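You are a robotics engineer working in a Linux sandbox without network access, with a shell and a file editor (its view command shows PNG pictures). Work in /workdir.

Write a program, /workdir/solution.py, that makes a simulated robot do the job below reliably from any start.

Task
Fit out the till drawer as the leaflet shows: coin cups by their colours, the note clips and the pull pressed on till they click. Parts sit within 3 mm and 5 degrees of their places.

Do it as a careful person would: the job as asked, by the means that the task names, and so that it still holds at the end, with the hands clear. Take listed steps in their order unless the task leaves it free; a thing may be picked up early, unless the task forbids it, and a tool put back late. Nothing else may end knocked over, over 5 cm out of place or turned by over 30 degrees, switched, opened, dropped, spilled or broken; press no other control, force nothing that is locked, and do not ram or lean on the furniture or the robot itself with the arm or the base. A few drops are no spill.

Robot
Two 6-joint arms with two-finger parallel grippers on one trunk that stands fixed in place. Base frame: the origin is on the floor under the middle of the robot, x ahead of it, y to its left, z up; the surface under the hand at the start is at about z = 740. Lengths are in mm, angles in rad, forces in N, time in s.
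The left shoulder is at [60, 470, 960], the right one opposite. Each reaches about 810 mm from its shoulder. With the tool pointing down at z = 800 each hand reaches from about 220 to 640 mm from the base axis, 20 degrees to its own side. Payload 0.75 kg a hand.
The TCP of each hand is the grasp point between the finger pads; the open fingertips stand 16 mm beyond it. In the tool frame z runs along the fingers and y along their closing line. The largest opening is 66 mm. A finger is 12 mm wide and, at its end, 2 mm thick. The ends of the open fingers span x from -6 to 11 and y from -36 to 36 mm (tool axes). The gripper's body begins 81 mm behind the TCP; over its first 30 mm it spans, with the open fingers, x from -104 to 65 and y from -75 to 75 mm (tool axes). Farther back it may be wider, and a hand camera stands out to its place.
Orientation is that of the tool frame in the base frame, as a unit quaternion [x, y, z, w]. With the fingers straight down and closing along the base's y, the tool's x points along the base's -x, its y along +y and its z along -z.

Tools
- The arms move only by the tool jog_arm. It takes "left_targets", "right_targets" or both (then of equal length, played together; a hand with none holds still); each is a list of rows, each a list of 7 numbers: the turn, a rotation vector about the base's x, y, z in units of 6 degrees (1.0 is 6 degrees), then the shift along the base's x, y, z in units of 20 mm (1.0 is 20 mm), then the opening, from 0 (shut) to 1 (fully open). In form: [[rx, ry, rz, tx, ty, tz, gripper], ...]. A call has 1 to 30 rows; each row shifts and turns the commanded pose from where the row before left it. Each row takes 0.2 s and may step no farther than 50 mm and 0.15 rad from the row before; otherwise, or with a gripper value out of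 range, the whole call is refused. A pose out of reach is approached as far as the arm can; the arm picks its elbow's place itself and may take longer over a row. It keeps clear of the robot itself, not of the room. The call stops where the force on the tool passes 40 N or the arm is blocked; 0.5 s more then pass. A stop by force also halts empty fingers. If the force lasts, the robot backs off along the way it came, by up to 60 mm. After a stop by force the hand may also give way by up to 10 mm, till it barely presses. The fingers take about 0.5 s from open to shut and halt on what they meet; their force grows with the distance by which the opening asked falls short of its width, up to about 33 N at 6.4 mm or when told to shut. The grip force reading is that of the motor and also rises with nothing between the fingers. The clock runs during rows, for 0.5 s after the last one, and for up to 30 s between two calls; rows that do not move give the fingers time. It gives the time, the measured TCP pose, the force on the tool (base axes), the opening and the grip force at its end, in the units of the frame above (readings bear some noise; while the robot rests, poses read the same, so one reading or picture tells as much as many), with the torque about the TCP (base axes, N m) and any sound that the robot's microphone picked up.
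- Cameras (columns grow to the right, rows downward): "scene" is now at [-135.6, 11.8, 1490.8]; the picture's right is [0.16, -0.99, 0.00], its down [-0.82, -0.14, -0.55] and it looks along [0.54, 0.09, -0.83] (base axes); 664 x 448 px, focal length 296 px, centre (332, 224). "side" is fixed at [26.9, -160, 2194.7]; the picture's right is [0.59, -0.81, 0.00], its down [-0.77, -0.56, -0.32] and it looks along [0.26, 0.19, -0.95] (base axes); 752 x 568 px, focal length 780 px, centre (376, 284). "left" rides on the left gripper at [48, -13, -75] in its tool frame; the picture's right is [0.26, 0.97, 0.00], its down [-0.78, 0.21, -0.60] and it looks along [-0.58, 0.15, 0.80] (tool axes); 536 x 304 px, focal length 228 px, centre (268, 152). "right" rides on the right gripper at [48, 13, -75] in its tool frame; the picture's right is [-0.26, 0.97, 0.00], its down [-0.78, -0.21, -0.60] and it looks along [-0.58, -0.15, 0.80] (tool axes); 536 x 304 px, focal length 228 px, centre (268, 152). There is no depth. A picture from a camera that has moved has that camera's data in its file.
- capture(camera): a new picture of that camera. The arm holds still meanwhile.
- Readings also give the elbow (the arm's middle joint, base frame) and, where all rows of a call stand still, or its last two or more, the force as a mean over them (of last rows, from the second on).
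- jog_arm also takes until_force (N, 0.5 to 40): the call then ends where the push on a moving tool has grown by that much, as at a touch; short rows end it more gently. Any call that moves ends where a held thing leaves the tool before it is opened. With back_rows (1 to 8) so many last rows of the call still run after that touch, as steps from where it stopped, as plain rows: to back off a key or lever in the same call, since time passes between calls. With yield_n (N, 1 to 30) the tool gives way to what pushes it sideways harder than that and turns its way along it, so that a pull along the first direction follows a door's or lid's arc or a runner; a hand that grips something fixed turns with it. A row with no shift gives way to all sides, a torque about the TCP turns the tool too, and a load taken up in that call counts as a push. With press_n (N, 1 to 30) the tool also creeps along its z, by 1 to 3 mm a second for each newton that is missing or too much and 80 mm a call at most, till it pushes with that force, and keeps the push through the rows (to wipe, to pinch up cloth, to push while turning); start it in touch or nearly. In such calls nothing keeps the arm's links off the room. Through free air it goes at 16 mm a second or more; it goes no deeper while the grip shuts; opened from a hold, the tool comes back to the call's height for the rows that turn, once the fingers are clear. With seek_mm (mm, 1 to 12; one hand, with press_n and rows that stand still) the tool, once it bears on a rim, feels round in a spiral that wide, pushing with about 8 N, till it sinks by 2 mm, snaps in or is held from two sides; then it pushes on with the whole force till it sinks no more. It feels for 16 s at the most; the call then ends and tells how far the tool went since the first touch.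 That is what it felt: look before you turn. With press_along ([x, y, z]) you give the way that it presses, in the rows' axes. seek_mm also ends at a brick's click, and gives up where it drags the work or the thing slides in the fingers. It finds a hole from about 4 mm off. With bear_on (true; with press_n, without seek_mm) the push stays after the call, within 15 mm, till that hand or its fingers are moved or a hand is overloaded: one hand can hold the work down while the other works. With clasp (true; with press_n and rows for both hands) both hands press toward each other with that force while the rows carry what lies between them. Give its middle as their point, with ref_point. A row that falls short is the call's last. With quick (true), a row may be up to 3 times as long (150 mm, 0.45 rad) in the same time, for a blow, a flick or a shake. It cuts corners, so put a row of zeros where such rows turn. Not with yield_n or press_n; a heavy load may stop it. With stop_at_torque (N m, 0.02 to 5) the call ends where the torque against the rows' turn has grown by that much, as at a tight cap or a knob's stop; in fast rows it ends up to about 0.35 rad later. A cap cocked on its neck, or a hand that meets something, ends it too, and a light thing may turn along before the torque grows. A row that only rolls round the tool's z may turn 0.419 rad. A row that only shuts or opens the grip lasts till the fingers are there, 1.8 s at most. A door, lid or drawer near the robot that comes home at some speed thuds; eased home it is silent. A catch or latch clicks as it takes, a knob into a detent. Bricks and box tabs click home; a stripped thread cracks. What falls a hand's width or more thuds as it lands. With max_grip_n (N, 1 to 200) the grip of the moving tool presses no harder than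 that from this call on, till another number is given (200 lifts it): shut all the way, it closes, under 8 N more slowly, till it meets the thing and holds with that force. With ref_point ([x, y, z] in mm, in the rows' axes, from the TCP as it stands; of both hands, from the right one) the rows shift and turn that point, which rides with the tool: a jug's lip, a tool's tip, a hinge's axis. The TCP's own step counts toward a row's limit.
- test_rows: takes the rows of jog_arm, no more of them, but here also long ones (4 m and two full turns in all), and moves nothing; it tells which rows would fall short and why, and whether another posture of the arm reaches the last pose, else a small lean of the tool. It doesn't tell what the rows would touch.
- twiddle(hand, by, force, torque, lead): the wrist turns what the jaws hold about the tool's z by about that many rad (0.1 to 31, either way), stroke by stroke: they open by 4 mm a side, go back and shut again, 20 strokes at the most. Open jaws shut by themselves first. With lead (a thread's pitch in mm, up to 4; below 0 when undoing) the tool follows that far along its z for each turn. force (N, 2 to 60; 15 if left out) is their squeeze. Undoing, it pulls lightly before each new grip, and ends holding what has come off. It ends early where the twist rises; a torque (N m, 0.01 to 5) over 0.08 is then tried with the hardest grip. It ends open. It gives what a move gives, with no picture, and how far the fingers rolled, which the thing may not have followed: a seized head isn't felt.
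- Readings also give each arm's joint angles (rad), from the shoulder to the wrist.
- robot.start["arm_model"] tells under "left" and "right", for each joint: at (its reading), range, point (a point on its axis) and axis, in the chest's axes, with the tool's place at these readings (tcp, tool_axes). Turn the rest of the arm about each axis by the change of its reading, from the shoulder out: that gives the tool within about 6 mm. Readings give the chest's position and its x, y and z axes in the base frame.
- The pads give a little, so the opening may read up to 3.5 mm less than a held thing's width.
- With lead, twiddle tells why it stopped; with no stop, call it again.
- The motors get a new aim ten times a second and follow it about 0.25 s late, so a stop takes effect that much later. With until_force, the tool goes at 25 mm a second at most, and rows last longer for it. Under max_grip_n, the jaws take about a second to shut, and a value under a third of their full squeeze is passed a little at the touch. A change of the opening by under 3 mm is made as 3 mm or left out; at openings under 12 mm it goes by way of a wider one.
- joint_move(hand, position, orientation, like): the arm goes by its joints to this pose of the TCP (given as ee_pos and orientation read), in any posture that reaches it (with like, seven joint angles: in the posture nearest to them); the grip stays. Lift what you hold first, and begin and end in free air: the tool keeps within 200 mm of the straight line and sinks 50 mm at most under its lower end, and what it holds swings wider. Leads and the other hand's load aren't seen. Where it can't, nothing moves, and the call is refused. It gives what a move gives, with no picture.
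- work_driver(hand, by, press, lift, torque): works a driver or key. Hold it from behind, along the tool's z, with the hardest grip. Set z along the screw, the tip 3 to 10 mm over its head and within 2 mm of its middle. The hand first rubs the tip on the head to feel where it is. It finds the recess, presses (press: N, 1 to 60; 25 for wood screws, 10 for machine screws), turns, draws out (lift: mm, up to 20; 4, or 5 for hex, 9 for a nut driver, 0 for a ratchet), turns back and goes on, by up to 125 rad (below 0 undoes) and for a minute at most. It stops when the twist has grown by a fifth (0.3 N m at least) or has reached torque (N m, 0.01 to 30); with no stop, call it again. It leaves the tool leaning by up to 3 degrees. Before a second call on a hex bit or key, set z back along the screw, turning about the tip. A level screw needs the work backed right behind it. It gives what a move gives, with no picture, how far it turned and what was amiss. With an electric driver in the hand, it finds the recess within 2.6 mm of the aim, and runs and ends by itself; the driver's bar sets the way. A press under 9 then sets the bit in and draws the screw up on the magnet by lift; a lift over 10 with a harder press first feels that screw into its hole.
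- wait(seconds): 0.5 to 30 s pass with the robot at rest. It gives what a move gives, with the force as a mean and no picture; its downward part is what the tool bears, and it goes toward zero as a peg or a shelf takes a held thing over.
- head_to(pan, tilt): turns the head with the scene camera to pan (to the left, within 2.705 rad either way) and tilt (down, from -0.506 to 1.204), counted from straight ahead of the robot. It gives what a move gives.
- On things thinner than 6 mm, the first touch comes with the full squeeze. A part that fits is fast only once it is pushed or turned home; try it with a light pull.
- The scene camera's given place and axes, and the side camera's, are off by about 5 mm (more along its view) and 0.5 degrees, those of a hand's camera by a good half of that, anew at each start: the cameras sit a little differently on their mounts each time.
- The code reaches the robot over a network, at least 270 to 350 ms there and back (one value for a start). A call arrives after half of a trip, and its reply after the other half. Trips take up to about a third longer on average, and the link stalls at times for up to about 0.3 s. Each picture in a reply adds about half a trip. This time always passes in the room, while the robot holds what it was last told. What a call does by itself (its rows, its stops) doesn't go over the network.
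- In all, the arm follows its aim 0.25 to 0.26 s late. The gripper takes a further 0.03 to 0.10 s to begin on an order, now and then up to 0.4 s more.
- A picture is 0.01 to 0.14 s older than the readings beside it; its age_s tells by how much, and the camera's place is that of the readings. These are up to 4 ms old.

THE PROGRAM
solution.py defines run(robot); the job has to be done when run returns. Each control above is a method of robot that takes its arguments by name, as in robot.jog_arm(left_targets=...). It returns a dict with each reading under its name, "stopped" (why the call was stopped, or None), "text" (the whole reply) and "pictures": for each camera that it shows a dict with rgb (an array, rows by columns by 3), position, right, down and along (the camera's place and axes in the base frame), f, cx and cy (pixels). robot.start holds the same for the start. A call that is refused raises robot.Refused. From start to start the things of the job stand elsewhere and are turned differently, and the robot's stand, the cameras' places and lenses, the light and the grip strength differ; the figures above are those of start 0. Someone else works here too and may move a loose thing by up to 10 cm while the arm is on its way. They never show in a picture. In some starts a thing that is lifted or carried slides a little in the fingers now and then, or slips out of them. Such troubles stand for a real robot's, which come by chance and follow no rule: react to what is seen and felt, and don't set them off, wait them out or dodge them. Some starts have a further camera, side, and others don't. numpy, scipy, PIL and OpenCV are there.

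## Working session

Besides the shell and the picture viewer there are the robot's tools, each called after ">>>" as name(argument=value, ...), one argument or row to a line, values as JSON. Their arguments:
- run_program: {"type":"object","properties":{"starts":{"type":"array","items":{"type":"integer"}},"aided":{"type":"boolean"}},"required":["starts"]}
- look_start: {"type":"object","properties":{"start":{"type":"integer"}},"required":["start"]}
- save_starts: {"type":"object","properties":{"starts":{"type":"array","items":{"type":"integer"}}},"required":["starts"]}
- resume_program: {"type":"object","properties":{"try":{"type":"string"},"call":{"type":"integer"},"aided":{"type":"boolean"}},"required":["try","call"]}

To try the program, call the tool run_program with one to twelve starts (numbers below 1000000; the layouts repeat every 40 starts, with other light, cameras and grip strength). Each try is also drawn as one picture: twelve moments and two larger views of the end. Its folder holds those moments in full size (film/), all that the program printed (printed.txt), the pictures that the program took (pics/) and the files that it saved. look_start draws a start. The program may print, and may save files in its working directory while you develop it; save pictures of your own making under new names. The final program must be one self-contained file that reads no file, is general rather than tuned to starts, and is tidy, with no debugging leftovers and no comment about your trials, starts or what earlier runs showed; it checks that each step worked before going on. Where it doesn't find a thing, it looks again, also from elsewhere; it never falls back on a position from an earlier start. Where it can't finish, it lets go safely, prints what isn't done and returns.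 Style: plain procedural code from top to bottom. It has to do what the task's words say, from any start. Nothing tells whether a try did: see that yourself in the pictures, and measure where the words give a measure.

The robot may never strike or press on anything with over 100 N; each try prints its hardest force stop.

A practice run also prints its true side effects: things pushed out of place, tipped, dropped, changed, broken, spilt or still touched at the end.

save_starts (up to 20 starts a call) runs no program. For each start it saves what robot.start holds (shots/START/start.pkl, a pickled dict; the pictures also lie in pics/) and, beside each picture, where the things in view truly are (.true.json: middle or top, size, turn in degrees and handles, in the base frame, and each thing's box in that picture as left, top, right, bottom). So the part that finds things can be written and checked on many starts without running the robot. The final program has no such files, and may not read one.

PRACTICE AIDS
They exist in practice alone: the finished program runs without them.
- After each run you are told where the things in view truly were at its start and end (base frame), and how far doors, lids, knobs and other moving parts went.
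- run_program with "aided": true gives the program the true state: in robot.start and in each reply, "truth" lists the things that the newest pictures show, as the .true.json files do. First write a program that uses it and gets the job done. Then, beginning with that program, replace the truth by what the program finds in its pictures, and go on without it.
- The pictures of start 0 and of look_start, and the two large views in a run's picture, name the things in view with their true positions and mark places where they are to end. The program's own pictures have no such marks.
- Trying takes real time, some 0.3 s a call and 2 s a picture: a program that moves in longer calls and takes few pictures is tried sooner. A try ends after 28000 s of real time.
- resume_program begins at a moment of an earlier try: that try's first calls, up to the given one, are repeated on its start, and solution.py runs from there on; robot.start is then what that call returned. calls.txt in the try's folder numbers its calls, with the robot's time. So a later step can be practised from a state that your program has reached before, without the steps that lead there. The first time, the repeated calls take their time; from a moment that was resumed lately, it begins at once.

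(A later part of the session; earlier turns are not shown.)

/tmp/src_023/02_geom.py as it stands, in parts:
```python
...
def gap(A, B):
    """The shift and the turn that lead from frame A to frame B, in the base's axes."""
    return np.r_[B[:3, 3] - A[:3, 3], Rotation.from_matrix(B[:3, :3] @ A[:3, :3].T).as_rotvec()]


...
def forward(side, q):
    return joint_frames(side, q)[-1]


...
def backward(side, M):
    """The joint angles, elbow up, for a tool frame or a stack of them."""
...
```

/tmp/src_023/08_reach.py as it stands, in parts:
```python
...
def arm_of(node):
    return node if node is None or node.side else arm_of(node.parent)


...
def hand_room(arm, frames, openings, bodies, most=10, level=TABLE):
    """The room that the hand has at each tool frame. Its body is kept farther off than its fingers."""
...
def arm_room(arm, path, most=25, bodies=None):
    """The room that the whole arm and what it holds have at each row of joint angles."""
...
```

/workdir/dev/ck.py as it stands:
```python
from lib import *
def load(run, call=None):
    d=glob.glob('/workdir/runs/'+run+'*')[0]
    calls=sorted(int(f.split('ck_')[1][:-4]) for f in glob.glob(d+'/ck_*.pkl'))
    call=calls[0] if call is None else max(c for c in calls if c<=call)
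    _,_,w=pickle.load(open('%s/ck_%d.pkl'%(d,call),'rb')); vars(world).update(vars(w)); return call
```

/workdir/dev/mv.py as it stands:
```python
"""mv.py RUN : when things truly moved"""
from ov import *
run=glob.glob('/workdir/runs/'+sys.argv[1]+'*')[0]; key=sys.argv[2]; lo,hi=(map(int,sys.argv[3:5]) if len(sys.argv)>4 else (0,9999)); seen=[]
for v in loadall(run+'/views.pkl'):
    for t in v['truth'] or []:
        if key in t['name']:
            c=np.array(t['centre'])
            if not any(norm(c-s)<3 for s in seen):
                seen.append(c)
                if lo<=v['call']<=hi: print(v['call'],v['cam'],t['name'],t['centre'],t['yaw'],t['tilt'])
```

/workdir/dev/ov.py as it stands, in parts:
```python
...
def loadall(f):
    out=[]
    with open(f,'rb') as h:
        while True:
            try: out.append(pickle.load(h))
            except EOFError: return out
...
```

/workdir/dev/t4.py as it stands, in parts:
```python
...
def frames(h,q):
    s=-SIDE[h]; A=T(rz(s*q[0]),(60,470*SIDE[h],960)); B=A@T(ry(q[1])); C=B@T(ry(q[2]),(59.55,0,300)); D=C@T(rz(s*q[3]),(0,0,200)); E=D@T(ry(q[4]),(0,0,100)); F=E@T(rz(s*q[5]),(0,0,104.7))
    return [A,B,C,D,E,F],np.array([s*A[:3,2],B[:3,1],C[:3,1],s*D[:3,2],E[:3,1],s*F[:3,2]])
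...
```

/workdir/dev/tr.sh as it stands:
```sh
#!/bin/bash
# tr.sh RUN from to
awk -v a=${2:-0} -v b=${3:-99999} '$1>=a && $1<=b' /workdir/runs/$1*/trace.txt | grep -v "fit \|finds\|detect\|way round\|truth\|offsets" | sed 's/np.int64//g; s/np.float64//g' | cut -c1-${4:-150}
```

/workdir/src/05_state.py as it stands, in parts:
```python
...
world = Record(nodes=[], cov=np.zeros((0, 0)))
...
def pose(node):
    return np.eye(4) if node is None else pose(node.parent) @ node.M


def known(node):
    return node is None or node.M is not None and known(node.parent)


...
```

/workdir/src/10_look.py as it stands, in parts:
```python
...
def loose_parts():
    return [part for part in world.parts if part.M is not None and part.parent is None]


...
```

```bash
cd /workdir/dev && cat > jg.py <<'E'
"""jg.py RUN from to: jog records"""
from ov import *
run=glob.glob('/workdir/runs/'+sys.argv[1]+'*')[0]
np.set_printoptions(precision=1,suppress=True,linewidth=170)
for j in loadall(run+'/jogs.pkl'):
    if int(sys.argv[2])<=j['call']<=int(sys.argv[3]):
        M=forward(j['side'],j['q']); W=forward(j['side'],j['want'])
        print(j['call'],j['side'],M[:3,3],'z',(M[:3,2]*100).round(),'miss',gap(W,M)*[1,1,1,57,57,57],'F',j['F'][:3],'q',np.round(j['q']*57.3))
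E
python3 jg.py 040_start104 936 956; grep -n "JOINT_LOW\b.*=\|WRIST_TO_TCP.*=\|PLATFORM.*=" ../src/0[1-5]*; cat > t61.py <<'E'
from ck import *
load('040_start104',934)
part=[p for p in loose_parts() if p.name=='note clip'][0]
arm=world.arms[0]; fr=(pose(part)@part.kind.grasps.frames[81])[None]
for n in world.nodes:
    if n.shape is not None and known(n) and arm_of(n) is None:
        r=hand_room(arm,fr,30,[(n.shape,pose(n))],30,0); r2=arm_room(arm,backward(1,fr),30,[(n.shape,pose(n))])
        if r.min()<30: print('   ',n.name,pose(n)[:3,3].round(),r,r2)
print(hand_room(arm,fr,30,[],30))
E
python3 t61.py
```

```text
937 1 [650.1 187.6 817. ] z [ 34. -33. -88.] miss [ -2.8   3.9 -11.    0.6   0.9  -0.1] F [-8.9  3.9  1.4] q [ 23.  55.  53.  14.  46. -35.]
939 1 [651.7 184.1 786.7] z [ 35. -34. -87.] miss [-0.6 -0.1 -1.3  0.2  0.4  0.3] F [-3.6  2.1  1.7] q [ 23.  58.  53.  15.  42. -36.]
941 1 [651.  182.4 771.9] z [ 35. -35. -87.] miss [-0.6 -1.6 -0.1  0.   0.2 -0.3] F [-3.5  0.4  1.2] q [ 23.  59.  53.  16.  41. -38.]
942 1 [655.4 180.9 768. ] z [ 38. -36. -85.] miss [ 3.8 -3.1  9.9 -0.8 -1.6 -0. ] F [-0.3  0.   6.9] q [ 23.  60.  54.  17.  38. -39.]
943 1 [652.6 186.  821.9] z [ 36. -34. -87.] miss [ -3.6   4.3 -16.    1.    1.6  -0.1] F [-0.9  0.  -2.6] q [ 23.  54.  53.  14.  46. -35.]
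944 1 [653.8 185.9 864.5] z [ 36. -34. -87.] miss [ 0.7 -0.6  1.9 -0.1 -0.   0.1] F [ 1.1 -0.4 -3.1] q [ 23.  52.  50.  13.  51. -33.]
945 1 [655.3 185.1 836.6] z [ 37. -34. -86.] miss [ 2.9  0.4  8.6 -0.2 -0.8  0.4] F [1.8 0.1 2.8] q [ 23.  53.  53.  14.  46. -34.]
947 1 [654.7 182.7 788. ] z [ 36. -35. -86.] miss [-0.8 -1.2 -0.3 -0.3 -0.3 -0.1] F [-4.8  1.6  2.4] q [ 23.  58.  53.  16.  41. -37.]
949 1 [654.3 183.3 769.9] z [ 36. -35. -87.] miss [-0.8 -0.4 -2.6  0.3  0.  -0.4] F [-9.5  4.5  2.9] q [ 23.  60.  52.  16.  41. -38.]
950 1 [654.5 183.3 772. ] z [ 35. -34. -87.] miss [-0.6 -0.4 -0.4  0.2  0.4  0.1] F [-9.   3.4  3.1] q [ 23.  60.  52.  16.  41. -37.]
951 1 [657.8 182.5 768. ] z [ 37. -36. -86.] miss [ 2.9 -1.1  9.6 -0.6 -0.6  0.1] F [-7.7  2.8  7.8] q [ 22.  61.  52.  17.  40. -39.]
952 1 [655.2 185.2 822.9] z [ 35. -34. -87.] miss [ -3.4   2.  -15.    0.8   1.   -0.1] F [ 0.4 -0.3 -3.6] q [ 22.  55.  52.  15.  47. -35.]
953 1 [655.8 184.7 860.8] z [ 35. -34. -87.] miss [ 0.1 -0.9 -1.7 -0.1  0.2 -0.3] F [-0.4  0.7 -3.4] q [ 22.  53.  49.  14.  52. -34.]
954 1 [668.7 203.2 840.8] z [ 37. -23. -90.] miss [ 2.   1.2  7.6 -0.2 -0.6  0.2] F [-7.9  3.7  1.6] q [22. 57. 43.  5. 54. 43.]
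955 1 [665.7 201.  772.2] z [ 35. -24. -91.] miss [-0.4 -0.3 -1.  -0.3  0.3  0.4] F [-10.6   4.9   1.8] q [22. 63. 45.  7. 48. 42.]
956 1 [667.  201.4 764.1] z [ 36. -23. -90.] miss [ 1.   0.2  0.9  0.1 -0.2 -0.1] F [-8.5  3.7  1.9] q [22. 64. 45.  6. 47. 41.]
../src/02_geom.py:4:WRIST_TO_TCP = 199.7
../src/02_geom.py:6:JOINT_LOW = np.array([-3.0, -1.75, 0.45, -2.6, 0.25, -2.98])
../src/04_shapes.py:3:TABLE, FLOOR, PLATFORM = 740., 8., 160.
    box [445.  -6. 740.] [29.62] [2.72]
    rail [617. 300. 740.] [2.59] [2.72]
    note clip [661. 178. 750.] [0.14] [-0.54]
[2.72]
```

```bash
cd /workdir/dev && awk '$1>=259 && $1<=336' ../runs/040_start105/trace.txt | grep -v "truth\|fit . \(box\|rail\|rack\|.* cup\|note\|pull\|front\)\|finds . *{}" | awk '!s[$0]++' | cut -c1-130 | head -70; python3 mv.py 040_start105 "short divider" 259 336 | tail
```

```text
259 527     fit r short divider  n62 s0.53 w0.51 u1 d0.6 
259 527     fit r short divider again n63 s0.54 w0.52 u1 d0.7 
259 527     fit r short divider again n55 s0.60 w0.58 u3 d0.6 
259 527 RESULT short divider True False [-2.13 -0.02 -0.66] [1.15 0.03 0.17]
259 527 STEP 4 short divider cpu 35 real 491
259 527 pick cost -1.28 ['short divider', 'right'] [np.int64(109), 13]
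263 537     fit r short divider  n77 s0.66 w0.64 u1 d1.0 
263 537   way round short divider [4.  7.4 0. ] [ 8.1 13.8  0. ]
265 540     fit r short divider  n138 s0.71 w0.50 u3 d2.6 
265 540   way round short divider [12.5 29.3 21.7] [20.6 43.2 21.7]
265 540 pick cost -1.28 ['short divider', 'right'] [np.int64(109), 13]
267 544     fit r short divider  n76 s0.69 w0.68 u0 d0.4 
269 546     fit r short divider  n78 s0.69 w0.67 u2 d0.8 
272 551 closed right short divider 6.0 5.1
273 553 direct [0.04]
273 553 change 12.14 inf
274 556   reply jog_arm stopped in row 8 (right hand): the held thing left the tool; the commanded pose is now the measured one {'
274 556 TROUBLE a part slipped out of the fingers
277 560   finds scene {}
279 565   way round front [0.] [1.6]
279 565   finds right {}
279 565   finds right {'short divider': [0.47, 0.45, 0.43, 0.27]}
279 565     fit r short divider  n119 s0.51 w0.45 u0 d0.8 
279 565     fit r short divider again n120 s0.52 w0.46 u0 d1.5 
279 565     fit r short divider again n119 s0.51 w0.45 u0 d1.2 
279 565   way round short divider [ 5.6  4.9 -0.3] [ 5.6  4.9 -0.3]
279 565   detect short divider 0.47 [ 417. -246.  752.] True
279 565 pick cost inf ['short divider', 'left'] [np.int64(0), 13]
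279 565 TROUBLE no way to take a short divider and get it to its place
279 565 MARK NUDGE
286 583   finds scene {}
288 587   way round front [-2.6] [-1.]
288 587   finds right {}
288 587   finds right {'short divider': [0.47, 0.46, 0.42, 0.36]}
288 587     fit r short divider  n86 s0.56 w0.40 u0 d0.6 
288 587     fit r short divider again n86 s0.55 w0.40 u0 d1.6 
288 587     fit r short divider again n86 s0.55 w0.40 u0 d1.1 
288 587   way round short divider [4.4 8.6 0. ] [4.4 8.6 0. ]
288 587   detect short divider 0.47 [ 446. -241.  758.] True
288 587 pick cost -0.49 ['short divider', 'right'] [np.int64(59), 13]
290 591     fit r short divider  n68 s0.07 w0.04 u0 d1.2 BAD
290 591     fit r short divider again n68 s0.07 w0.05 u0 d1.7 BAD
290 591     fit r short divider again n36 s0.35 w0.34 u16 d11.9 BAD
292 594     fit r short divider  n140 s0.39 w0.11 u1 d4.4 BAD
292 594     fit r short divider again n139 s0.41 w0.17 u3 d4.8 BAD
292 594     fit r short divider again n140 s0.41 w0.18 u1 d6.3 BAD
292 594   way round short divider [ 4.8  3.4 -0.4] [ 9.2 12.  -0.4]
292 594 TROUBLE the short divider is not where it was
294 598   finds scene {}
296 601   way round front [0.] [-1.]
296 601   finds right {}
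296 601   finds right {'short divider': [0.46, 0.25, 0.2, 0.14]}
298 607   finds right {}
298 607   finds right {'short divider': [0.0, 0.0, 0.0, 0.0]}
300 612   finds right {}
300 612   finds right {'short divider': [0.15, 0.12, 0.0, 0.0]}
302 616   finds right {}
302 616   finds right {'short divider': [0.07, 0.06, 0.04, 0.04]}
305 623   finds left {}
305 623   finds left {'short divider': [0.23, 0.15, 0.13, 0.12]}
307 628   way round red cup [18.2] [25.1]
307 628   finds left {}
307 628   finds left {'short divider': [0.03, 0.03, 0.02, 0.02]}
309 631   finds left {}
309 631   finds left {'short divider': [0.18, 0.11, 0.07, 0.06]}
311 634   finds left {}
311 634   finds left {'short divider': [0.14, 0.12, 0.11, 0.09]}
313 638   finds left {}
313 638   finds left {'short divider': [0.23, 0.23, 0.21, 0.18]}
315 641   finds left {}
277 scene short divider [417.0, -243.0, 753.0] -2.0 0
286 scene short divider [376.0, -239.0, 753.0] 1.0 0
```

```bash
cd /workdir/dev && python3 ov.py 040_start105 2 0.6 279 288 292 296; awk '$1>=315 && $1<=336' ../runs/040_start105/trace.txt | grep "detect"; grep "^274" ../runs/040_start105/trace.txt
```

```text
336 684   detect short divider 0.48 [ 384. -243.  761.] True
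274 556   reply jog_arm stopped in row 8 (right hand): the held thing left the tool; the commanded pose is now the measured one {'stopped in row 8 (right hand)': 'the held thing left the tool; the commanded pose is now the measured one'}
274 556 TROUBLE a part slipped out of the fingers
```

View /workdir/v/m.png

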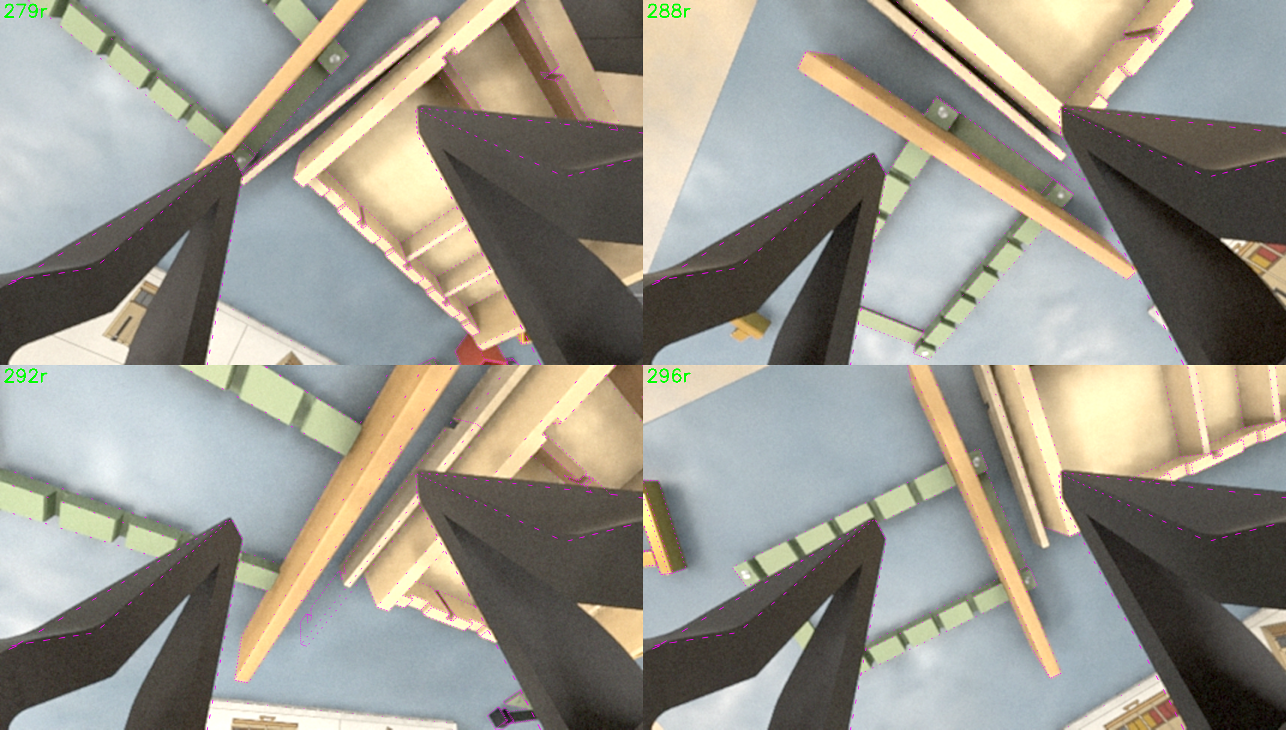

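```bash
cd /workdir/dev && python3 st.py 040_start102 -3 -2 0 1 2 3 | cut -c1-400; awk '$1>=333 && $1<=560' ../runs/040_start102/trace.txt | grep "detect\|TROUBLE\|MARK\|closed\|finds.*0\.[3-9]" | awk '!s[$0]++' | cut -c1-150 | head -40; python3 mv.py 040_start102 "short divider" | tail; grep "detect short" ../runs/040_start102/trace.txt | head
```

```text
102 -2 @45 L49 L10 [71]!a part slipped out of the! SLID1
102 0 @95 [103]!the fingers met something on the! R6 a3 37/37 R(1/2)
102 1 @143 R6 a2 36/38 R(-1/2) R(1/2)
102 2 @196 R6 a4 -1/6 R(-1/-1)
102 3 @252 [256]!the short divider is not where! R6 a2 0/1 R(-0/1)
337 630 TROUBLE the short divider is not where it was
358 670   finds left {'short divider': [0.47, 0.24, 0.05, 0.03]}
358 670   detect short divider 0.47 [ 415. -146.  759.] None
360 673   finds left {'short divider': [0.55, 0.39, 0.38, 0.33]}
360 673   detect short divider 0.55 [ 398. -395.  759.] True
365 685 TROUBLE the short divider is not where it was
385 720   finds left {'short divider': [0.53, 0.36, 0.11, 0.09]}
385 720   detect short divider 0.53 [190. 361. 783.] True
389 730 TROUBLE the short divider is not where it was
395 742   finds left {'short divider': [0.3, 0.22, 0.19, 0.15]}
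403 758   finds left {'short divider': [0.3, 0.29, 0.26, 0.23]}
407 764   finds left {'short divider': [0.31, 0.22, 0.22, 0.22]}
411 771   finds left {'short divider': [0.36, 0.32, 0.23, 0.15]}
417 780   finds left {'short divider': [0.51, 0.49, 0.36, 0.32]}
417 780   detect short divider 0.51 [ 417. -138.  760.] True
422 792 TROUBLE the short divider is not where it was
426 800   finds right {'short divider': [0.36, 0.26, 0.08, 0.07]}
441 831   finds left {'short divider': [0.36, 0.19, 0.15, 0.14]}
443 834   finds left {'short divider': [0.32, 0.27, 0.26, 0.22]}
445 838   finds left {'short divider': [0.32, 0.25, 0.24, 0.21]}
451 849   finds left {'short divider': [0.5, 0.46, 0.29, 0.27]}
451 849   detect short divider 0.5 [ 454. -378.  762.] True
456 860 TROUBLE the short divider is not where it was
478 900   finds left {'short divider': [0.4, 0.34, 0.32, 0.2]}
480 904   finds left {'short divider': [0.35, 0.27, 0.26, 0.24]}
486 914   finds left {'short divider': [0.49, 0.47, 0.3, 0.28]}
486 914   detect short divider 0.49 [209. 241. 743.] True
486 914 TROUBLE no way to take a short divider and get it to its place
486 914 TROUBLE the short divider can be neither taken nor pushed
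486 914 MARK NUDGE
495 944   finds left {'short divider': [0.56, 0.28, 0.23, 0.2]}
495 944   detect short divider 0.56 [ 416. -111.  756.] True
495 944 TROUBLE no way to take a short divider and get it to its place
495 944 MARK NUDGE
499 959 TROUBLE stopped in row 11 (left hand): the force on the tool passed its limit at 40 N (the readings are from after the stop); the commanded po
520 1005   finds left {'short divider': [0.35, 0.33, 0.31, 0.19]}
524 1012   finds left {'short divider': [0.36, 0.24, 0.22, 0.21]}
530 1022   finds left {'short divider': [0.6, 0.51, 0.35, 0.3]}
530 1022   detect short divider 0.6 [ 397. -378.  759.] True
538 1038 closed right short divider 6.0 4.8
318 right short divider [394.0, 45.0, 761.0] 15.0 0
325 right short divider [393.0, 42.0, 761.0] 15.0 0
503 scene short divider [322.0, 87.0, 761.0] 29.0 0
503 scene short divider [356.0, 23.0, 761.0] 29.0 0
541 right short divider [411.0, -27.0, 826.0] 15.0 1
543 right short divider [415.0, -26.0, 807.0] 15.0 0
547 scene short divider [334.0, -564.0, 986.0] -31.0 1
549 right short divider [391.0, -43.0, 820.0] 28.0 3
551 right short divider [393.0, -40.0, 803.0] 28.0 2
557 scene short divider [392.0, -41.0, 843.0] 28.0 3
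4 8   detect short divider 0.42 [ 411. -350.  758.] True
4 8   detect short divider 0.38 [ 410. -388.  758.] True
39 85   detect short divider 0.58 [ 404. -344.  757.] True
39 85   detect short divider 0.42 [ 405. -306.  757.] True
284 532   detect short divider 0.5 [ 400. -390.  758.] True
284 532   detect short divider 0.43 [ 399. -451.  746.] None
288 539   detect short divider 0.63 [ 401. -343.  757.] True
358 670   detect short divider 0.47 [ 415. -146.  759.] None
360 673   detect short divider 0.55 [ 398. -395.  759.] True
385 720   detect short divider 0.53 [190. 361. 783.] True
```

```bash
cd /workdir/dev && python3 ov.py 040_start102 2 0.6 39 256 337 360 365 530; awk '$1>=252 && $1<=256 || $1>=333 && $1<=337 || $1>=360 && $1<=365' ../runs/040_start102/trace.txt | grep "short\|TROUBLE" | grep -v truth| cut -c1-130;  ./tr.sh 040_start102 45 95
```

```text
252 473     fit r short divider  n57 s0.65 w0.57 u0 d0.2 
252 473 RESULT short divider True False [-0.42 -0.1  -1.4 ] [ 0.24 -0.01 -0.63]
252 473 STEP 3 short divider cpu 38 real 435
252 473 pick cost 0.14 ['short divider', 'right'] [np.int64(160), 13]
254 477     fit r short divider  n114 s0.67 w0.65 u1 d1.7 
254 477   way round short divider [ 8.9 10.   0. ] [17.3 14.5  0. ]
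256 480     fit r short divider  n139 s0.31 w0.13 u6 d4.2 BAD
256 480     fit r short divider again n138 s0.33 w0.15 u4 d4.8 BAD
256 480     fit r short divider again n117 s0.31 w0.18 u1 d4.7 BAD
256 480 TROUBLE the short divider is not where it was
333 622 RESULT short divider False False [-0.4  -0.24 -0.15] [ 1.48 -0.05  1.17]
333 622 STEP 4 short divider cpu 56 real 576
333 622 pick cost 9.96 ['short divider', 'right'] [np.int64(490), 13]
335 627     fit r short divider  n115 s0.13 w0.02 u1 d4.0 BAD
335 627     fit r short divider again n115 s0.13 w0.01 u0 d4.0 BAD
335 627     fit r short divider again n115 s0.14 w0.01 u0 d3.7 BAD
337 630     fit r short divider  n163 s0.21 w0.09 u7 d16.2 BAD
337 630     fit r short divider again n163 s0.21 w0.10 u3 d16.3 BAD
337 630     fit r short divider again n159 s0.24 w0.16 u9 d19.3 BAD
337 630 TROUBLE the short divider is not where it was
360 673   finds left {'short divider': [0.55, 0.39, 0.38, 0.33]}
360 673     fit l short divider  n47 s0.63 w0.58 u0 d1.7 
360 673   way round short divider [-0.4  4.9  4.8] [-0.4  4.9  4.8]
360 673   detect short divider 0.55 [ 398. -395.  759.] True
360 673 pick cost 0.66 ['short divider', 'right'] [np.int64(107), 13]
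363 682     fit r short divider  n45 s0.23 w0.08 u10 d18.6 BAD
363 682     fit r short divider again n41 s0.20 w0.16 u2 d16.6 BAD
363 682     fit r short divider again n38 s0.38 w0.23 u6 d15.3 BAD
365 685     fit r short divider  n111 s0.14 w0.07 u9 d15.8 BAD
365 685     fit r short divider again n102 s0.17 w0.11 u4 d16.5 BAD
365 685     fit r short divider again n105 s0.17 w0.09 u4 d13.6 BAD
365 685 TROUBLE the short divider is not where it was
45 97 STEP -2 note clip cpu 19 real 96
45 97 box cost 108.96 26.51 [394.66  41.54] 10.3 ['grey cup', 'pull']
45 97 pick cost 0.01 ['grey cup', 'left'] [(216), 13]
52 111 closed left grey cup 49 48.4
59 125 pick cost 0.0 ['pull', 'left'] [(68), 13]
67 140 closed left pull 10.0 9.0
71 149   reply jog_arm stopped in row 4 (left hand): the held thing left the tool; the commanded pose is now the measured one {'stopped in row 4 (left
71 149 TROUBLE a part slipped out of the fingers
77 158 box cost 107.98 18.79 [389.35  45.8 ] 8.93 []
83 171 box grip left 11 10.8
89 181 box grip right 11 10.8
95 189 slid [ 0.31  1.46  0.    0.   -0.   -0.26]
95 189 box cost 11.36 11.36 [389.03  44.34] 0.0 []
95 189 STEP 0 long divider cpu 26 real 174
95 189 pick cost -0.85 ['long divider', 'right'] [(146), 13]
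```

View /workdir/v/m.png

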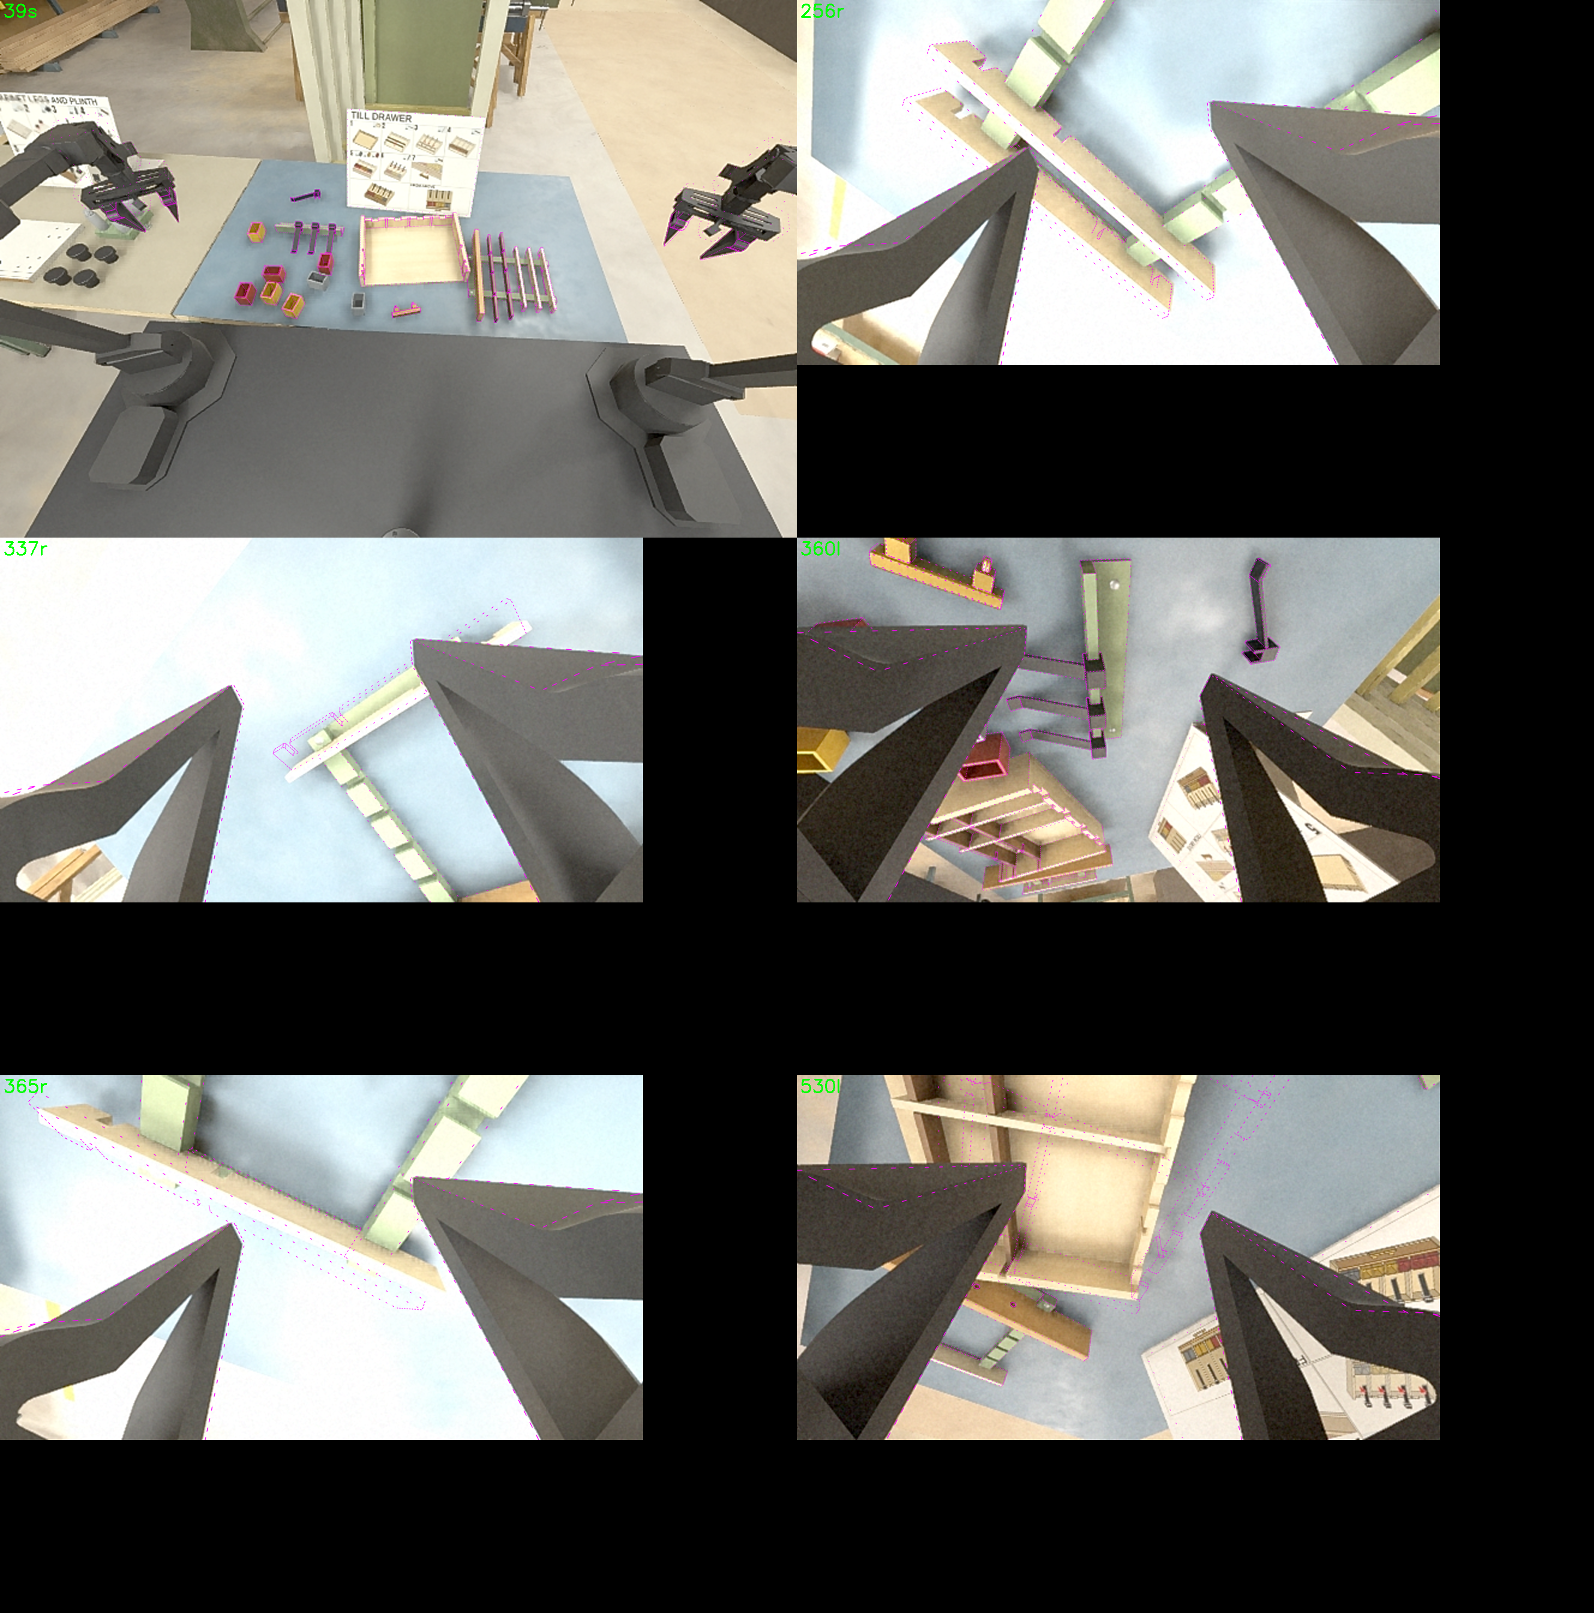

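```bash
cd /workdir && cat src/06_edges.py; grep -n "def picture" -A12 src/*.py | head -30; grep -n "def visible_edges" -A32 src/03_solid.py
```

```text
# ---------------------------------------------------------------- fitting a shape's edges to a picture

MIX = np.array([[.3, .5, .2], [1, -1, 0], [0, 1, -1]], 'f4')


def picture(shot):
    rgb = np.asarray(shot['rgb'], 'f4')[..., :3]
    light = rgb + np.float32(.1 * np.percentile(rgb[::4, ::4], 90))
    return Record(rgb=rgb, light=light, tone=np.log(light) @ MIX.T, f=shot['f'], size=np.array(rgb.shape[1::-1]),
                  centre=np.array([shot['cx'], shot['cy']]) - .5, blurred={}, maps={})


def project(pic, points):
    return points[..., :2] / np.maximum(points[..., 2:], 1) * pic.f + pic.centre


def rays_through(pic, pixels):
    return np.c_[(pixels - pic.centre) / pic.f, np.ones(len(pixels))]


def sample(image, pixels):
    where = pixels.reshape(len(pixels), -1, 2).astype('f4')
    values = cv2.remap(image, where, None, cv2.INTER_LINEAR, borderMode=cv2.BORDER_REPLICATE)
    return values.reshape(pixels.shape[:-1] + image.shape[2:])


def stage(pic, bodies, up):
    """The pieces of the bodies, each (shape, frame in the camera), made ready for tracing rays."""
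    normals = np.vstack([shape.planes[..., :3] @ M[:3, :3].T for shape, M in bodies])
    offsets = np.vstack([shape.planes[..., 3] - shape.planes[..., :3] @ (M[:3, 3] @ M[:3, :3]) for shape, M in bodies])
    corners = np.vstack([apply(M, shape.corners) for shape, M in bodies])
    pixels, ahead = project(pic, corners), corners[..., Z].max(1) > 1
    tint = np.vstack([shape.tint for shape, _ in bodies]) * (.72 + .28 * normals @ up)[..., None]
    return Record(planes=np.dstack([normals, offsets])[ahead], tint=tint[ahead], pixels=pixels[ahead],
                  low=pixels[ahead].min(1), high=pixels[ahead].max(1))


def trace(pic, scene, pixels):
    """The depth and the tone that the model shows at the pixels."""
    u, v = pixels[:, :1], pixels[:, 1:]
    ray, piece = np.nonzero((u > scene.low[:, 0]) & (u < scene.high[:, 0]) & (v > scene.low[:, 1]) & (v < scene.high[:, 1]))
    reach, face = enter(scene.planes[piece], np.zeros((len(ray), 3)), rays_through(pic, pixels)[ray])
    order = np.argsort(-reach)[np.isinf(reach).sum():]
    depth, tint = np.full(len(pixels), np.inf), np.tile(np.array(COLOURS['table'], float), (len(pixels), 1))
    depth[ray[order]], tint[ray[order]] = reach[order], scene.tint[piece[order], face[order]]
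    return depth, np.log(tint + 20) @ MIX.T


def visible_edges(pic, shape, M, others, up, spacing=2.):
    """The shape's edge points that show: pixel, normal, expected step of tone, and change with the shape's twist."""
    points = apply(M, shape.points)
    pixels = project(pic, points)
    along = project(pic, points + shape.tangents @ M[:3, :3].T) - pixels
    stretch = norm(along, axis=1)
    keep = (points[:, Z] > 20) & (pixels > 3).all(1) & (pixels < pic.size - 4).all(1) & (stretch * points[:, Z] > .25 * pic.f)
    index = np.flatnonzero(keep & (np.arange(len(keep)) * .618 % 1 < 2.5 * stretch / spacing))
    scene = stage(pic, [(shape, M)] + others, up)
    index = index[trace(pic, scene, pixels[index])[0] > points[index, Z] - .3]
    normal = unit(along[index])[:, ::-1] * [-1, 1]
    (depth_a, tone_a), (depth_b, tone_b) = (trace(pic, scene, pixels[index] + s * normal) for s in (.9, -.9))
    keep = (norm(tone_a - tone_b, axis=1) > .08) & (np.minimum(depth_a, depth_b) > .85 * points[index, Z])
    index, normal = index[keep], normal[keep]
    P = points[index]
    by_shift = np.c_[normal, -(normal * P[:, :2]).sum(1) / P[:, Z]] * pic.f / P[:, 2:] @ M[:3, :3]
    return Record(index=index, pixels=pixels[index], normal=normal, step=(tone_a - tone_b)[keep],
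                  slope=np.c_[by_shift, np.cross(shape.points[index], by_shift)])


def edge_peaks(pic, edges, reach):
    """Where, across each edge, the picture has a step like the expected one, and how strong it is."""
    offsets = np.arange(-reach - 1.5, reach + 1.6, .5)
    line = edges.pixels[:, None] + offsets[:, None] * edges.normal[:, None]
    profile = sum(sample(pic.light, line + a * edges.normal[:, None, ::-1] * [1, -1]) for a in (-1, 0, 1))
    profile = (profile / profile.mean(1, keepdims=True)) @ MIX.T
    step = profile[:, 4:] - profile[:, :-4]
    match = np.einsum('nkc,nc->nk', step, unit(edges.step))
    a, b, c = match[:, :-2], match[:, 1:-1], match[:, 2:]
    peak = (b > a) & (b >= c) & (b > .03) & (b > .6 * norm(step[:, 1:-1], axis=2))
    where = offsets[3:-3] + .5 * np.clip(.5 * (a - c) / np.minimum(a - 2 * b + c, -1e-9), -.5, .5)
    return where, peak * np.clip(b / (.4 * norm(edges.step, axis=1, keepdims=True)), 0, 1)


def search_twist(pic, edges, spread):
    """The twist, drawn from the given spread, that lays the edges best on the picture's."""
    pick = rng.permutation(len(edges.index))[:160]
    pixels, normal, slope, step = edges.pixels[pick], edges.normal[pick], edges.slope[pick], edges.step[pick]
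    weight = (step / (step ** 2).sum(1, keepdims=True)).astype('f4')
    doubt = np.sqrt(np.mean((slope @ spread * slope).sum(1)))
    tries = np.vstack([np.zeros(6), rng.multivariate_normal(np.zeros(6), spread, int(np.clip(150 * doubt, 400, 2500)))])
    for width in np.minimum([5, 4, 3, 2, 1.5], max(1.5, round(doubt / 2))):
        if width not in pic.blurred:
            pic.blurred[width] = cv2.GaussianBlur(pic.tone, None, .6 * width)
        at = pixels + (tries @ slope.T)[..., None] * normal
        seen = sample(pic.blurred[width], at + width * normal) - sample(pic.blurred[width], at - width * normal)
        score = np.clip(np.einsum('knc,nc->kn', seen, weight), -.3, .7).mean(1)
        best = tries[np.argsort(.002 * (tries @ inv(spread) * tries).sum(1) - score)[:20]]
        scatter = rng.multivariate_normal(np.zeros(6), .3 * np.cov(best.T) + .002 * spread, 300)
        tries = np.vstack([best, np.tile(best, (15, 1)) + scatter])
    return best[0]


def fit_edges(pic, shape, M, spread, others, up):
    """Fits a shape, expected at frame M in the camera with the given spread. None if too little of it shows."""
    twist, prior = np.zeros(6), inv(spread)
    edges = visible_edges(pic, shape, M, others, up)
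    if len(edges.index) < 10:
        return None
    doubt = np.sqrt(np.mean((edges.slope @ spread * edges.slope).sum(1)))
    if doubt > 2.5:
        twist = search_twist(pic, edges, spread)
    for reach, widths in [(6, (3, 2, 2)), (4, (2, 1.5, 1, 1)), (3, (1, .7, .7))][0 if doubt > 2.5 else 1:]:
        if twist.any():
            edges = visible_edges(pic, shape, M @ frame_of(twist), others, up)
        if len(edges.index) < 10:
            return None
        where, strength = edge_peaks(pic, edges, reach)
        change = np.zeros(6)
        for width in widths:
            weights = strength * np.exp(-.5 * ((where - (edges.slope @ change)[:, None]) / width) ** 2)
            total = weights.sum(1)
            found, trust = (weights * where).sum(1) / (total + 1e-12), total / (total + .15)
            weighted = edges.slope.T * trust / (width ** 2 * (2 + len(trust) / 60))
            info, pull = weighted @ edges.slope, weighted @ (found + edges.slope @ twist)
            change = np.linalg.solve(info + prior, pull) - twist
        twist = twist + change
    ways = unit(edges.slope[:, :3])
    shares = np.linalg.solve(ways.T @ ways + 5 * np.eye(3), ways.T * trust @ ways + 5 * trust.mean() * np.eye(3))
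    return Record(twist=twist, info=info, pull=pull, score=trust.mean(), count=len(trust), edges=edges, trust=trust,
                  surprise=twist @ prior @ twist, weakest=np.linalg.eigvals(shares).real.min())


def in_line_with(shape, M, bodies):
    """Those bodies that may hide the shape or stand behind it."""
    def cone(shape, M):
        middle = apply(M, shape.middle)
        return unit(middle), np.pi if norm(middle) < shape.radius else np.arcsin(shape.radius / norm(middle))
    axis, width = cone(shape, M)
    cones = [cone(*body) for body in bodies]
    return [body for body, (a, w) in zip(bodies, cones) if np.arccos(np.clip(a @ axis, -1, 1)) < w + width + .1]


def bodies_in_view(camera, but=None):
    """All known bodies as (shape, frame in the camera), but for one thing and what is in it."""
    bodies = [(node.shape, pose(node)) for node in world.nodes if node.shape is not None and known(node)
              and node is not camera.parent and (but is None or node is not but and node.parent is not but)]
    bodies += [body for arm in world.arms if arm is not camera.parent for body in limbs(arm)]
    view = inv(pose(camera))
    return [(shape, view @ M) for shape, M in bodies]


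def neighbours(camera, thing, M):
    """The bodies that matter to the look of a thing at frame M in the camera."""
    contents = [(node.shape, M @ node.M) for node in world.nodes if node.parent is thing]
    return in_line_with(thing.shape, M, bodies_in_view(camera, thing)) + contents


def match(camera, thing, M=None, spread=None):
    """Fits the thing in the camera's last picture, from where it is expected or from frame M on."""
    view = inv(pose(camera))
    M = view @ (pose(thing) if M is None else M)
    spread = relation(thing, camera)[1] if spread is None else spread
    return fit_edges(camera.pic, thing.shape, M, spread, neighbours(camera, thing, M), view[:3, Z])
src/06_edges.py:6:def picture(shot):
src/06_edges.py-7-    rgb = np.asarray(shot['rgb'], 'f4')[..., :3]
src/06_edges.py-8-    light = rgb + np.float32(.1 * np.percentile(rgb[::4, ::4], 90))
src/06_edges.py-9-    return Record(rgb=rgb, light=light, tone=np.log(light) @ MIX.T, f=shot['f'], size=np.array(rgb.shape[1::-1]),
src/06_edges.py-10-                  centre=np.array([shot['cx'], shot['cy']]) - .5, blurred={}, maps={})
src/06_edges.py-11-
src/06_edges.py-12-
src/06_edges.py-13-def project(pic, points):
src/06_edges.py-14-    return points[..., :2] / np.maximum(points[..., 2:], 1) * pic.f + pic.centre
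src/06_edges.py-15-
src/06_edges.py-16-
src/06_edges.py-17-def rays_through(pic, pixels):
src/06_edges.py-18-    return np.c_[(pixels - pic.centre) / pic.f, np.ones(len(pixels))]
```

```bash
cd /workdir && cat src/15_seat.py
```

```text
# ---------------------------------------------------------------- seating a part

def way_in(place):
    return pose(world.box)[:3, :3] @ unit(place.way + place.slant)


def aim_doubt(part, place):
    """How unsure the part's place is against the box; along the way in, that counts less."""
    return corner_doubt(part, relation(part, world.box)[1], (np.eye(3) - .45 * np.outer(place.way, place.way)) @ place.M[:3, :3])


def misfit(part, place):
    """The frame, in the box's axes at the place, by which the part is off it."""
    frames = inv(shift(*place.M[:3, 3])) @ inv(pose(world.box)) @ pose(part) @ part.kind.alike
    frames[:, :3, :3] = frames[:, :3, :3] @ place.M[:3, :3].T
    return frames[np.trace(frames, 0, 1, 2).argmax()]


def miss(part, place):
    """How far the part's corners are from where they belong, in the box's axes."""
    corners = part.shape.corners.reshape(-1, 3) @ place.M[:3, :3].T
    return apply(misfit(part, place), corners) - corners


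def height(part, place):
    """How far the part's proudest corner still has to go."""
    return -(miss(part, place) @ place.way).min()


def astray(part, place):
    """How far the part's worst corner is out of line with its way in."""
    off = miss(part, place) - place.beyond
    return np.abs((off - (off @ place.way).mean() * place.slant) * (1 - np.abs(place.way))).max()


def watch(arm):
    """Looks at the held part with its own hand's camera, and with the other hand's if that has come to watch."""
    see_box(arm.camera, arm.held)
    if not other(arm).parked and other(arm).opening:
        look(other(arm).camera, arm.held)
        check_box()


def measure(arm, place, afresh):
    """Looks from more places, till it is well known how the held part lies over the box."""
    part, way = arm.held, way_in(place)
    watch(arm)
    for n in range(3):
        dev_note('doubt', aim_doubt(part, place))  # dev
        if aim_doubt(part, place) < .65 and part.seen and world.box.seen and (n or not afresh):
            break
        arm.sweep = [way * (place.kind.entry + 12), way * -30]
        try:
            inspect(part, world.box)
        finally:
            arm.sweep = ()
        check_box()


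def tool_for(part, place, short):
    """The tool frame that puts the held part that far short of its place."""
    frames = pose(world.box) @ shift(*place.beyond - short * (place.way + place.slant)) @ place.M @ part.kind.alike
    return frames[np.einsum('nij,ij->n', frames[:, :3, :3], pose(part)[:3, :3]).argmax()] @ inv(part.M)


def line_up(arm, place):
    """Brings the held part in line with its place, just short of it."""
    for n in range(7):
        settle(arm, tool_for(arm.held, place, place.kind.entry + 3), way_in(place), max(1 / (n + 1), .3))
        watch(arm) if n < 2 else see_box(arm.camera)
        dev_note('aim', miss(arm.held, place).min(0), miss(arm.held, place).max(0))  # dev
        if astray(arm.held, place) < .7 + .2 * n:
            break
    dev_truth('before')  # dev


def is_guided(arm, place):
    """Whether the held part has gone so far in that its place guides it."""
    part = arm.held
    loosen(part, spread_of((1, 0, 1), (0, 2, 0)), arm.M @ shift(*PAD))
    loosen(world.box, spread_of((1, 1 + 3 * place.way[Y], 0), (0, 0, .3)), pose(world.box))
    dev_note('pressed', height(part, place), DEV.last[arm.name + '_wrist_force'])  # dev
    watch(arm)
    dev_note('height', miss(part, place).min(0), miss(part, place).max(0))  # dev
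    dev_truth('pressed')  # dev
    return height(part, place) < place.kind.guided or clicked(place)


def clicked(place):
    return place.kind.snaps and world.clicks > place.clicks


def weave_in(arm, place, attempt):
    """Goes a little way in, slowly and weaving, so that each end of the part finds its way. Each attempt weaves wider."""
    part, entry, steps, goal = arm.held, place.kind.entry, np.arange(56), pose(world.box) @ shift(*place.M[:3, 3])
    waves = np.minimum(1, steps[::-1, None] / 6) * np.sin(np.outer(steps, [1.05, .65, .4]))
    ways = np.vstack([np.eye(3, 6)[place.way == 0] * (1.2 + .4 * attempt), np.r_[0, 0, 0, place.way] * .8 * attempt / part.shape.radius])
    frames = between(tool_for(part, place, entry + 2), tool_for(part, place, entry - 6), len(steps))
    jog(arm, backward(arm.side, goal @ [frame_of(twist) for twist in waves @ ways] @ inv(goal) @ frames), 0)
    slide(arm, tool_for(part, place, entry - 9), 2.5, learning=0)


def squeeze(arm, place):
    """The hands press toward each other, harder each time, till the held part clicks."""
    way = way_in(place)
    for force in range(12, 37, 4):
        if arm.held and not clicked(place):
            dev_note('MARK', 'P%d' % force)  # dev
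            try:
                send(shove(arm, force * (way - [0, 0, .12])), shove(other(arm), force * (-.9 * way - [0, 0, .18])))
            except Trouble as trouble:
                complain(trouble)


def press_against_hand(arm, place):
    """Presses the held part home while the other hand holds the box. A part that does not click is drawn back out."""
    helper, part = other(arm), arm.held
    costs = holding_costs(helper, *bodies_of(arm))
    if costs.min() == np.inf:
        return False
    try:
        grip_box(helper, back_wall_grasps()[0][costs.argmin()], 10)
        squeeze(arm, place)
    except Trouble as trouble:
        complain(trouble)
    if arm.held and not clicked(place):
        slide(arm, shift(*-16 * way_in(place)) @ arm.M, 4, learning=0)
    release_box([helper] * (helper.opening < 66))
    if not arm.held:
        raise Trouble('the %s is lost' % part.name)
    return is_guided(arm, place) and clicked(place)


def insert(arm, place, attempt):
    """Takes the lined-up part in. One that is caught at its entry would turn in the fingers, and so is not pressed."""
    kind, straight, place.clicks = place.kind, pose(world.box)[:3, :3] @ place.way, world.clicks
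    weave_in(arm, place, attempt)
    if kind.guided > kind.entry - 9 and not is_guided(arm, place):
        return False
    if not kind.push:
        return not kind.snaps or clicked(place) or press_against_hand(arm, place)
    press(arm, way_in(place), min(kind.push, 12), kind.entry)
    guided = is_guided(arm, place)
    if not guided:
        press(arm, straight, min(kind.push, 12), 60, seek_mm=3)
        guided = is_guided(arm, place)
    if guided and kind.snaps and not clicked(place):
        press(arm, straight, kind.push, 10)
    press(arm, straight, 1, 0)
    return guided


def expect_in(place, part, proud):
    """Takes the part to be in the place, and to stand out of it by up to that much."""
    place.part = part
    home = pose(world.box) @ shift(*place.M[:3, 3]) @ inv(misfit(part, place)) @ shift(*-place.M[:3, 3]) @ inv(pose(world.box)) @ pose(part)
    put(part, world.box, shift(*-proud / 2 * way_in(place)) @ home, *seated_spread(place, max(proud / 2, 1)))


def leave_in(arm, place):
    """Lets go of the part in its place, and looks at it from above."""
    part = arm.held
    let_go(arm, 5)
    expect_in(place, part, max(height(part, place), 0) if part.kind.push else 3)
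    lift(arm, 12)
    lift(arm, HOVER - 12)
    set_fingers(arm, 66)
    see_box(arm.camera, part)


def draw_out(arm, place):
    """Takes the held part back out of its place. False if it sticks there, so that the box comes along."""
    part, entry = arm.held, place.kind.entry
    for _ in range(3):
        slide(arm, shift(*-way_in(place) * (entry + 12 + (miss(part, place) @ place.way).max())) @ arm.M, 8)
        is_guided(arm, place)
        if (miss(part, place) @ place.way).max() < -entry - 2:
            return True
    return False


def seat(arm, place, turn):
    """Brings the held part over its place and tries till it goes in. If it does not, it is set down to be taken anew."""
    part, entry = arm.held, place.kind.entry
    park(other(arm))
    travel(arm, shift(z=max(HOVER + (entry + 14) * place.way[Z], 15)) @ goal_of(place, entry + 14) @ turn @ inv(part.M))
    check_held(arm)
    for attempt in range(4):
        slide(arm, tool_for(part, place, entry + 12), 8)
        measure(arm, place, attempt)
        line_up(arm, place)
        if attempt and direct_costs(arm, place).min() == np.inf:
            break
        if insert(arm, place, attempt) or not draw_out(arm, place):
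            return leave_in(arm, place)
        part.leads = np.minimum(part.leads, 2)
    complain('the %s does not go in' % part.name)
    lift(arm)
    put_away(arm)


def poke(place):
    """Presses with shut fingertips where the part stands proudest."""
    part, choices = place.part, []
    leans = [spin(Z, turn) @ spin(X, a) @ spin(Y, np.pi + b) @ shift(*-TIP)
             for turn in (0, np.pi) for a in (-.3, 0, .3) for b in (-.4, -.2, 0, .2, .4)]
    M = shift(*place.M[:3, 3]) @ misfit(part, place) @ place.M @ shift(*-place.M[:3, :3].T @ place.M[:3, 3])
    for point, yaw in part.kind.pokes:
        frames = shift(*apply(M, np.array(point))) @ spin(Z, yaw + twist_of(place.M)[5]) @ leans
        for arm in world.arms:
            costs = stance_cost(arm, shift(z=5) @ pose(world.box) @ frames, 0, bodies_on_table()) - apply(M, np.array(point))[Z]
            choices.append((costs.min() + arm.parked, arm, frames[costs.argmin()]))
    cost, arm, frame = min(choices, key=lambda choice: choice[0])
    if cost == np.inf:
        raise Trouble('the %s cannot be pressed' % part.name)
    park(other(arm))
    travel(arm, shift(z=40) @ pose(world.box) @ frame)
    see_box(arm.camera)
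    set_fingers(arm, 0)
    slide(arm, shift(z=6) @ pose(world.box) @ frame)
    settle(arm, shift(z=4) @ pose(world.box) @ frame, -np.eye(3)[Z], 1)
    press(arm, -np.eye(3)[Z], max(part.kind.push, 6) + 2, height(part, place) + 20)
    press(arm, -np.eye(3)[Z], 1, 0)
    lift(arm)
    set_fingers(arm, 66)
    expect_in(place, part, max(height(part, place), 0))
    see_box(arm.camera, part)


def pinch(place):
    """Squeezes the pull against the front."""
    grasps = np.array([shift(x, FRONT_SLOT - 12, FLOOR + 26) @ spin(Y, np.pi + lean) @ spin(Z, turn) @ shift(*-PAD)
                       for x in (-13, 13) for lean in (-.5, -.25, 0, .25, .5) for turn in (0, np.pi)])
    costs = np.array([stance_cost(arm, pose(world.box) @ grasps, 50, bodies_on_table()) for arm in world.arms])
    if costs.min() == np.inf:
        raise Trouble('the pull cannot be pressed')
    side, index = np.unravel_index((costs + rng.random(costs.shape)).argmin(), costs.shape)
    arm = world.arms[side]
    park(other(arm))
    grip_box(arm, grasps[index], 37)
    send(standing(arm, 4))
    release_box([arm])
    expect_in(place, place.part, 0)
    see_box(arm.camera, place.part)


def finish(place):
    """Checks the part in its place and presses it home where it is not. False if it has to come out again."""
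    part = place.part
    for n in range(4):
        if not clicked(place) and (not part.seen or height(part, place) > 1.8 + 2 * part.kind.snaps):
            loosen(part, *seated_spread(place, 2))
            seen = any([inspect(part), inspect(part)])
            check_box()
            if not seen:
                lose(part)
                break
        dev_note('RESULT', part.name, part.seen, clicked(place), miss(part, place).min(0), miss(part, place).max(0))  # dev
        dev_truth('after')  # dev
        if clicked(place) or not part.kind.snaps and height(part, place) < 1.8 + .4 * n:
            return True
        if n == 3 or np.ptp(miss(part, place) @ place.way) > 20:
            put(part, None, pose(part), spread_of(1.5, 1))
            break
        pinch(place) if place.way[Y] else poke(place)
    place.part = None
    return False
```

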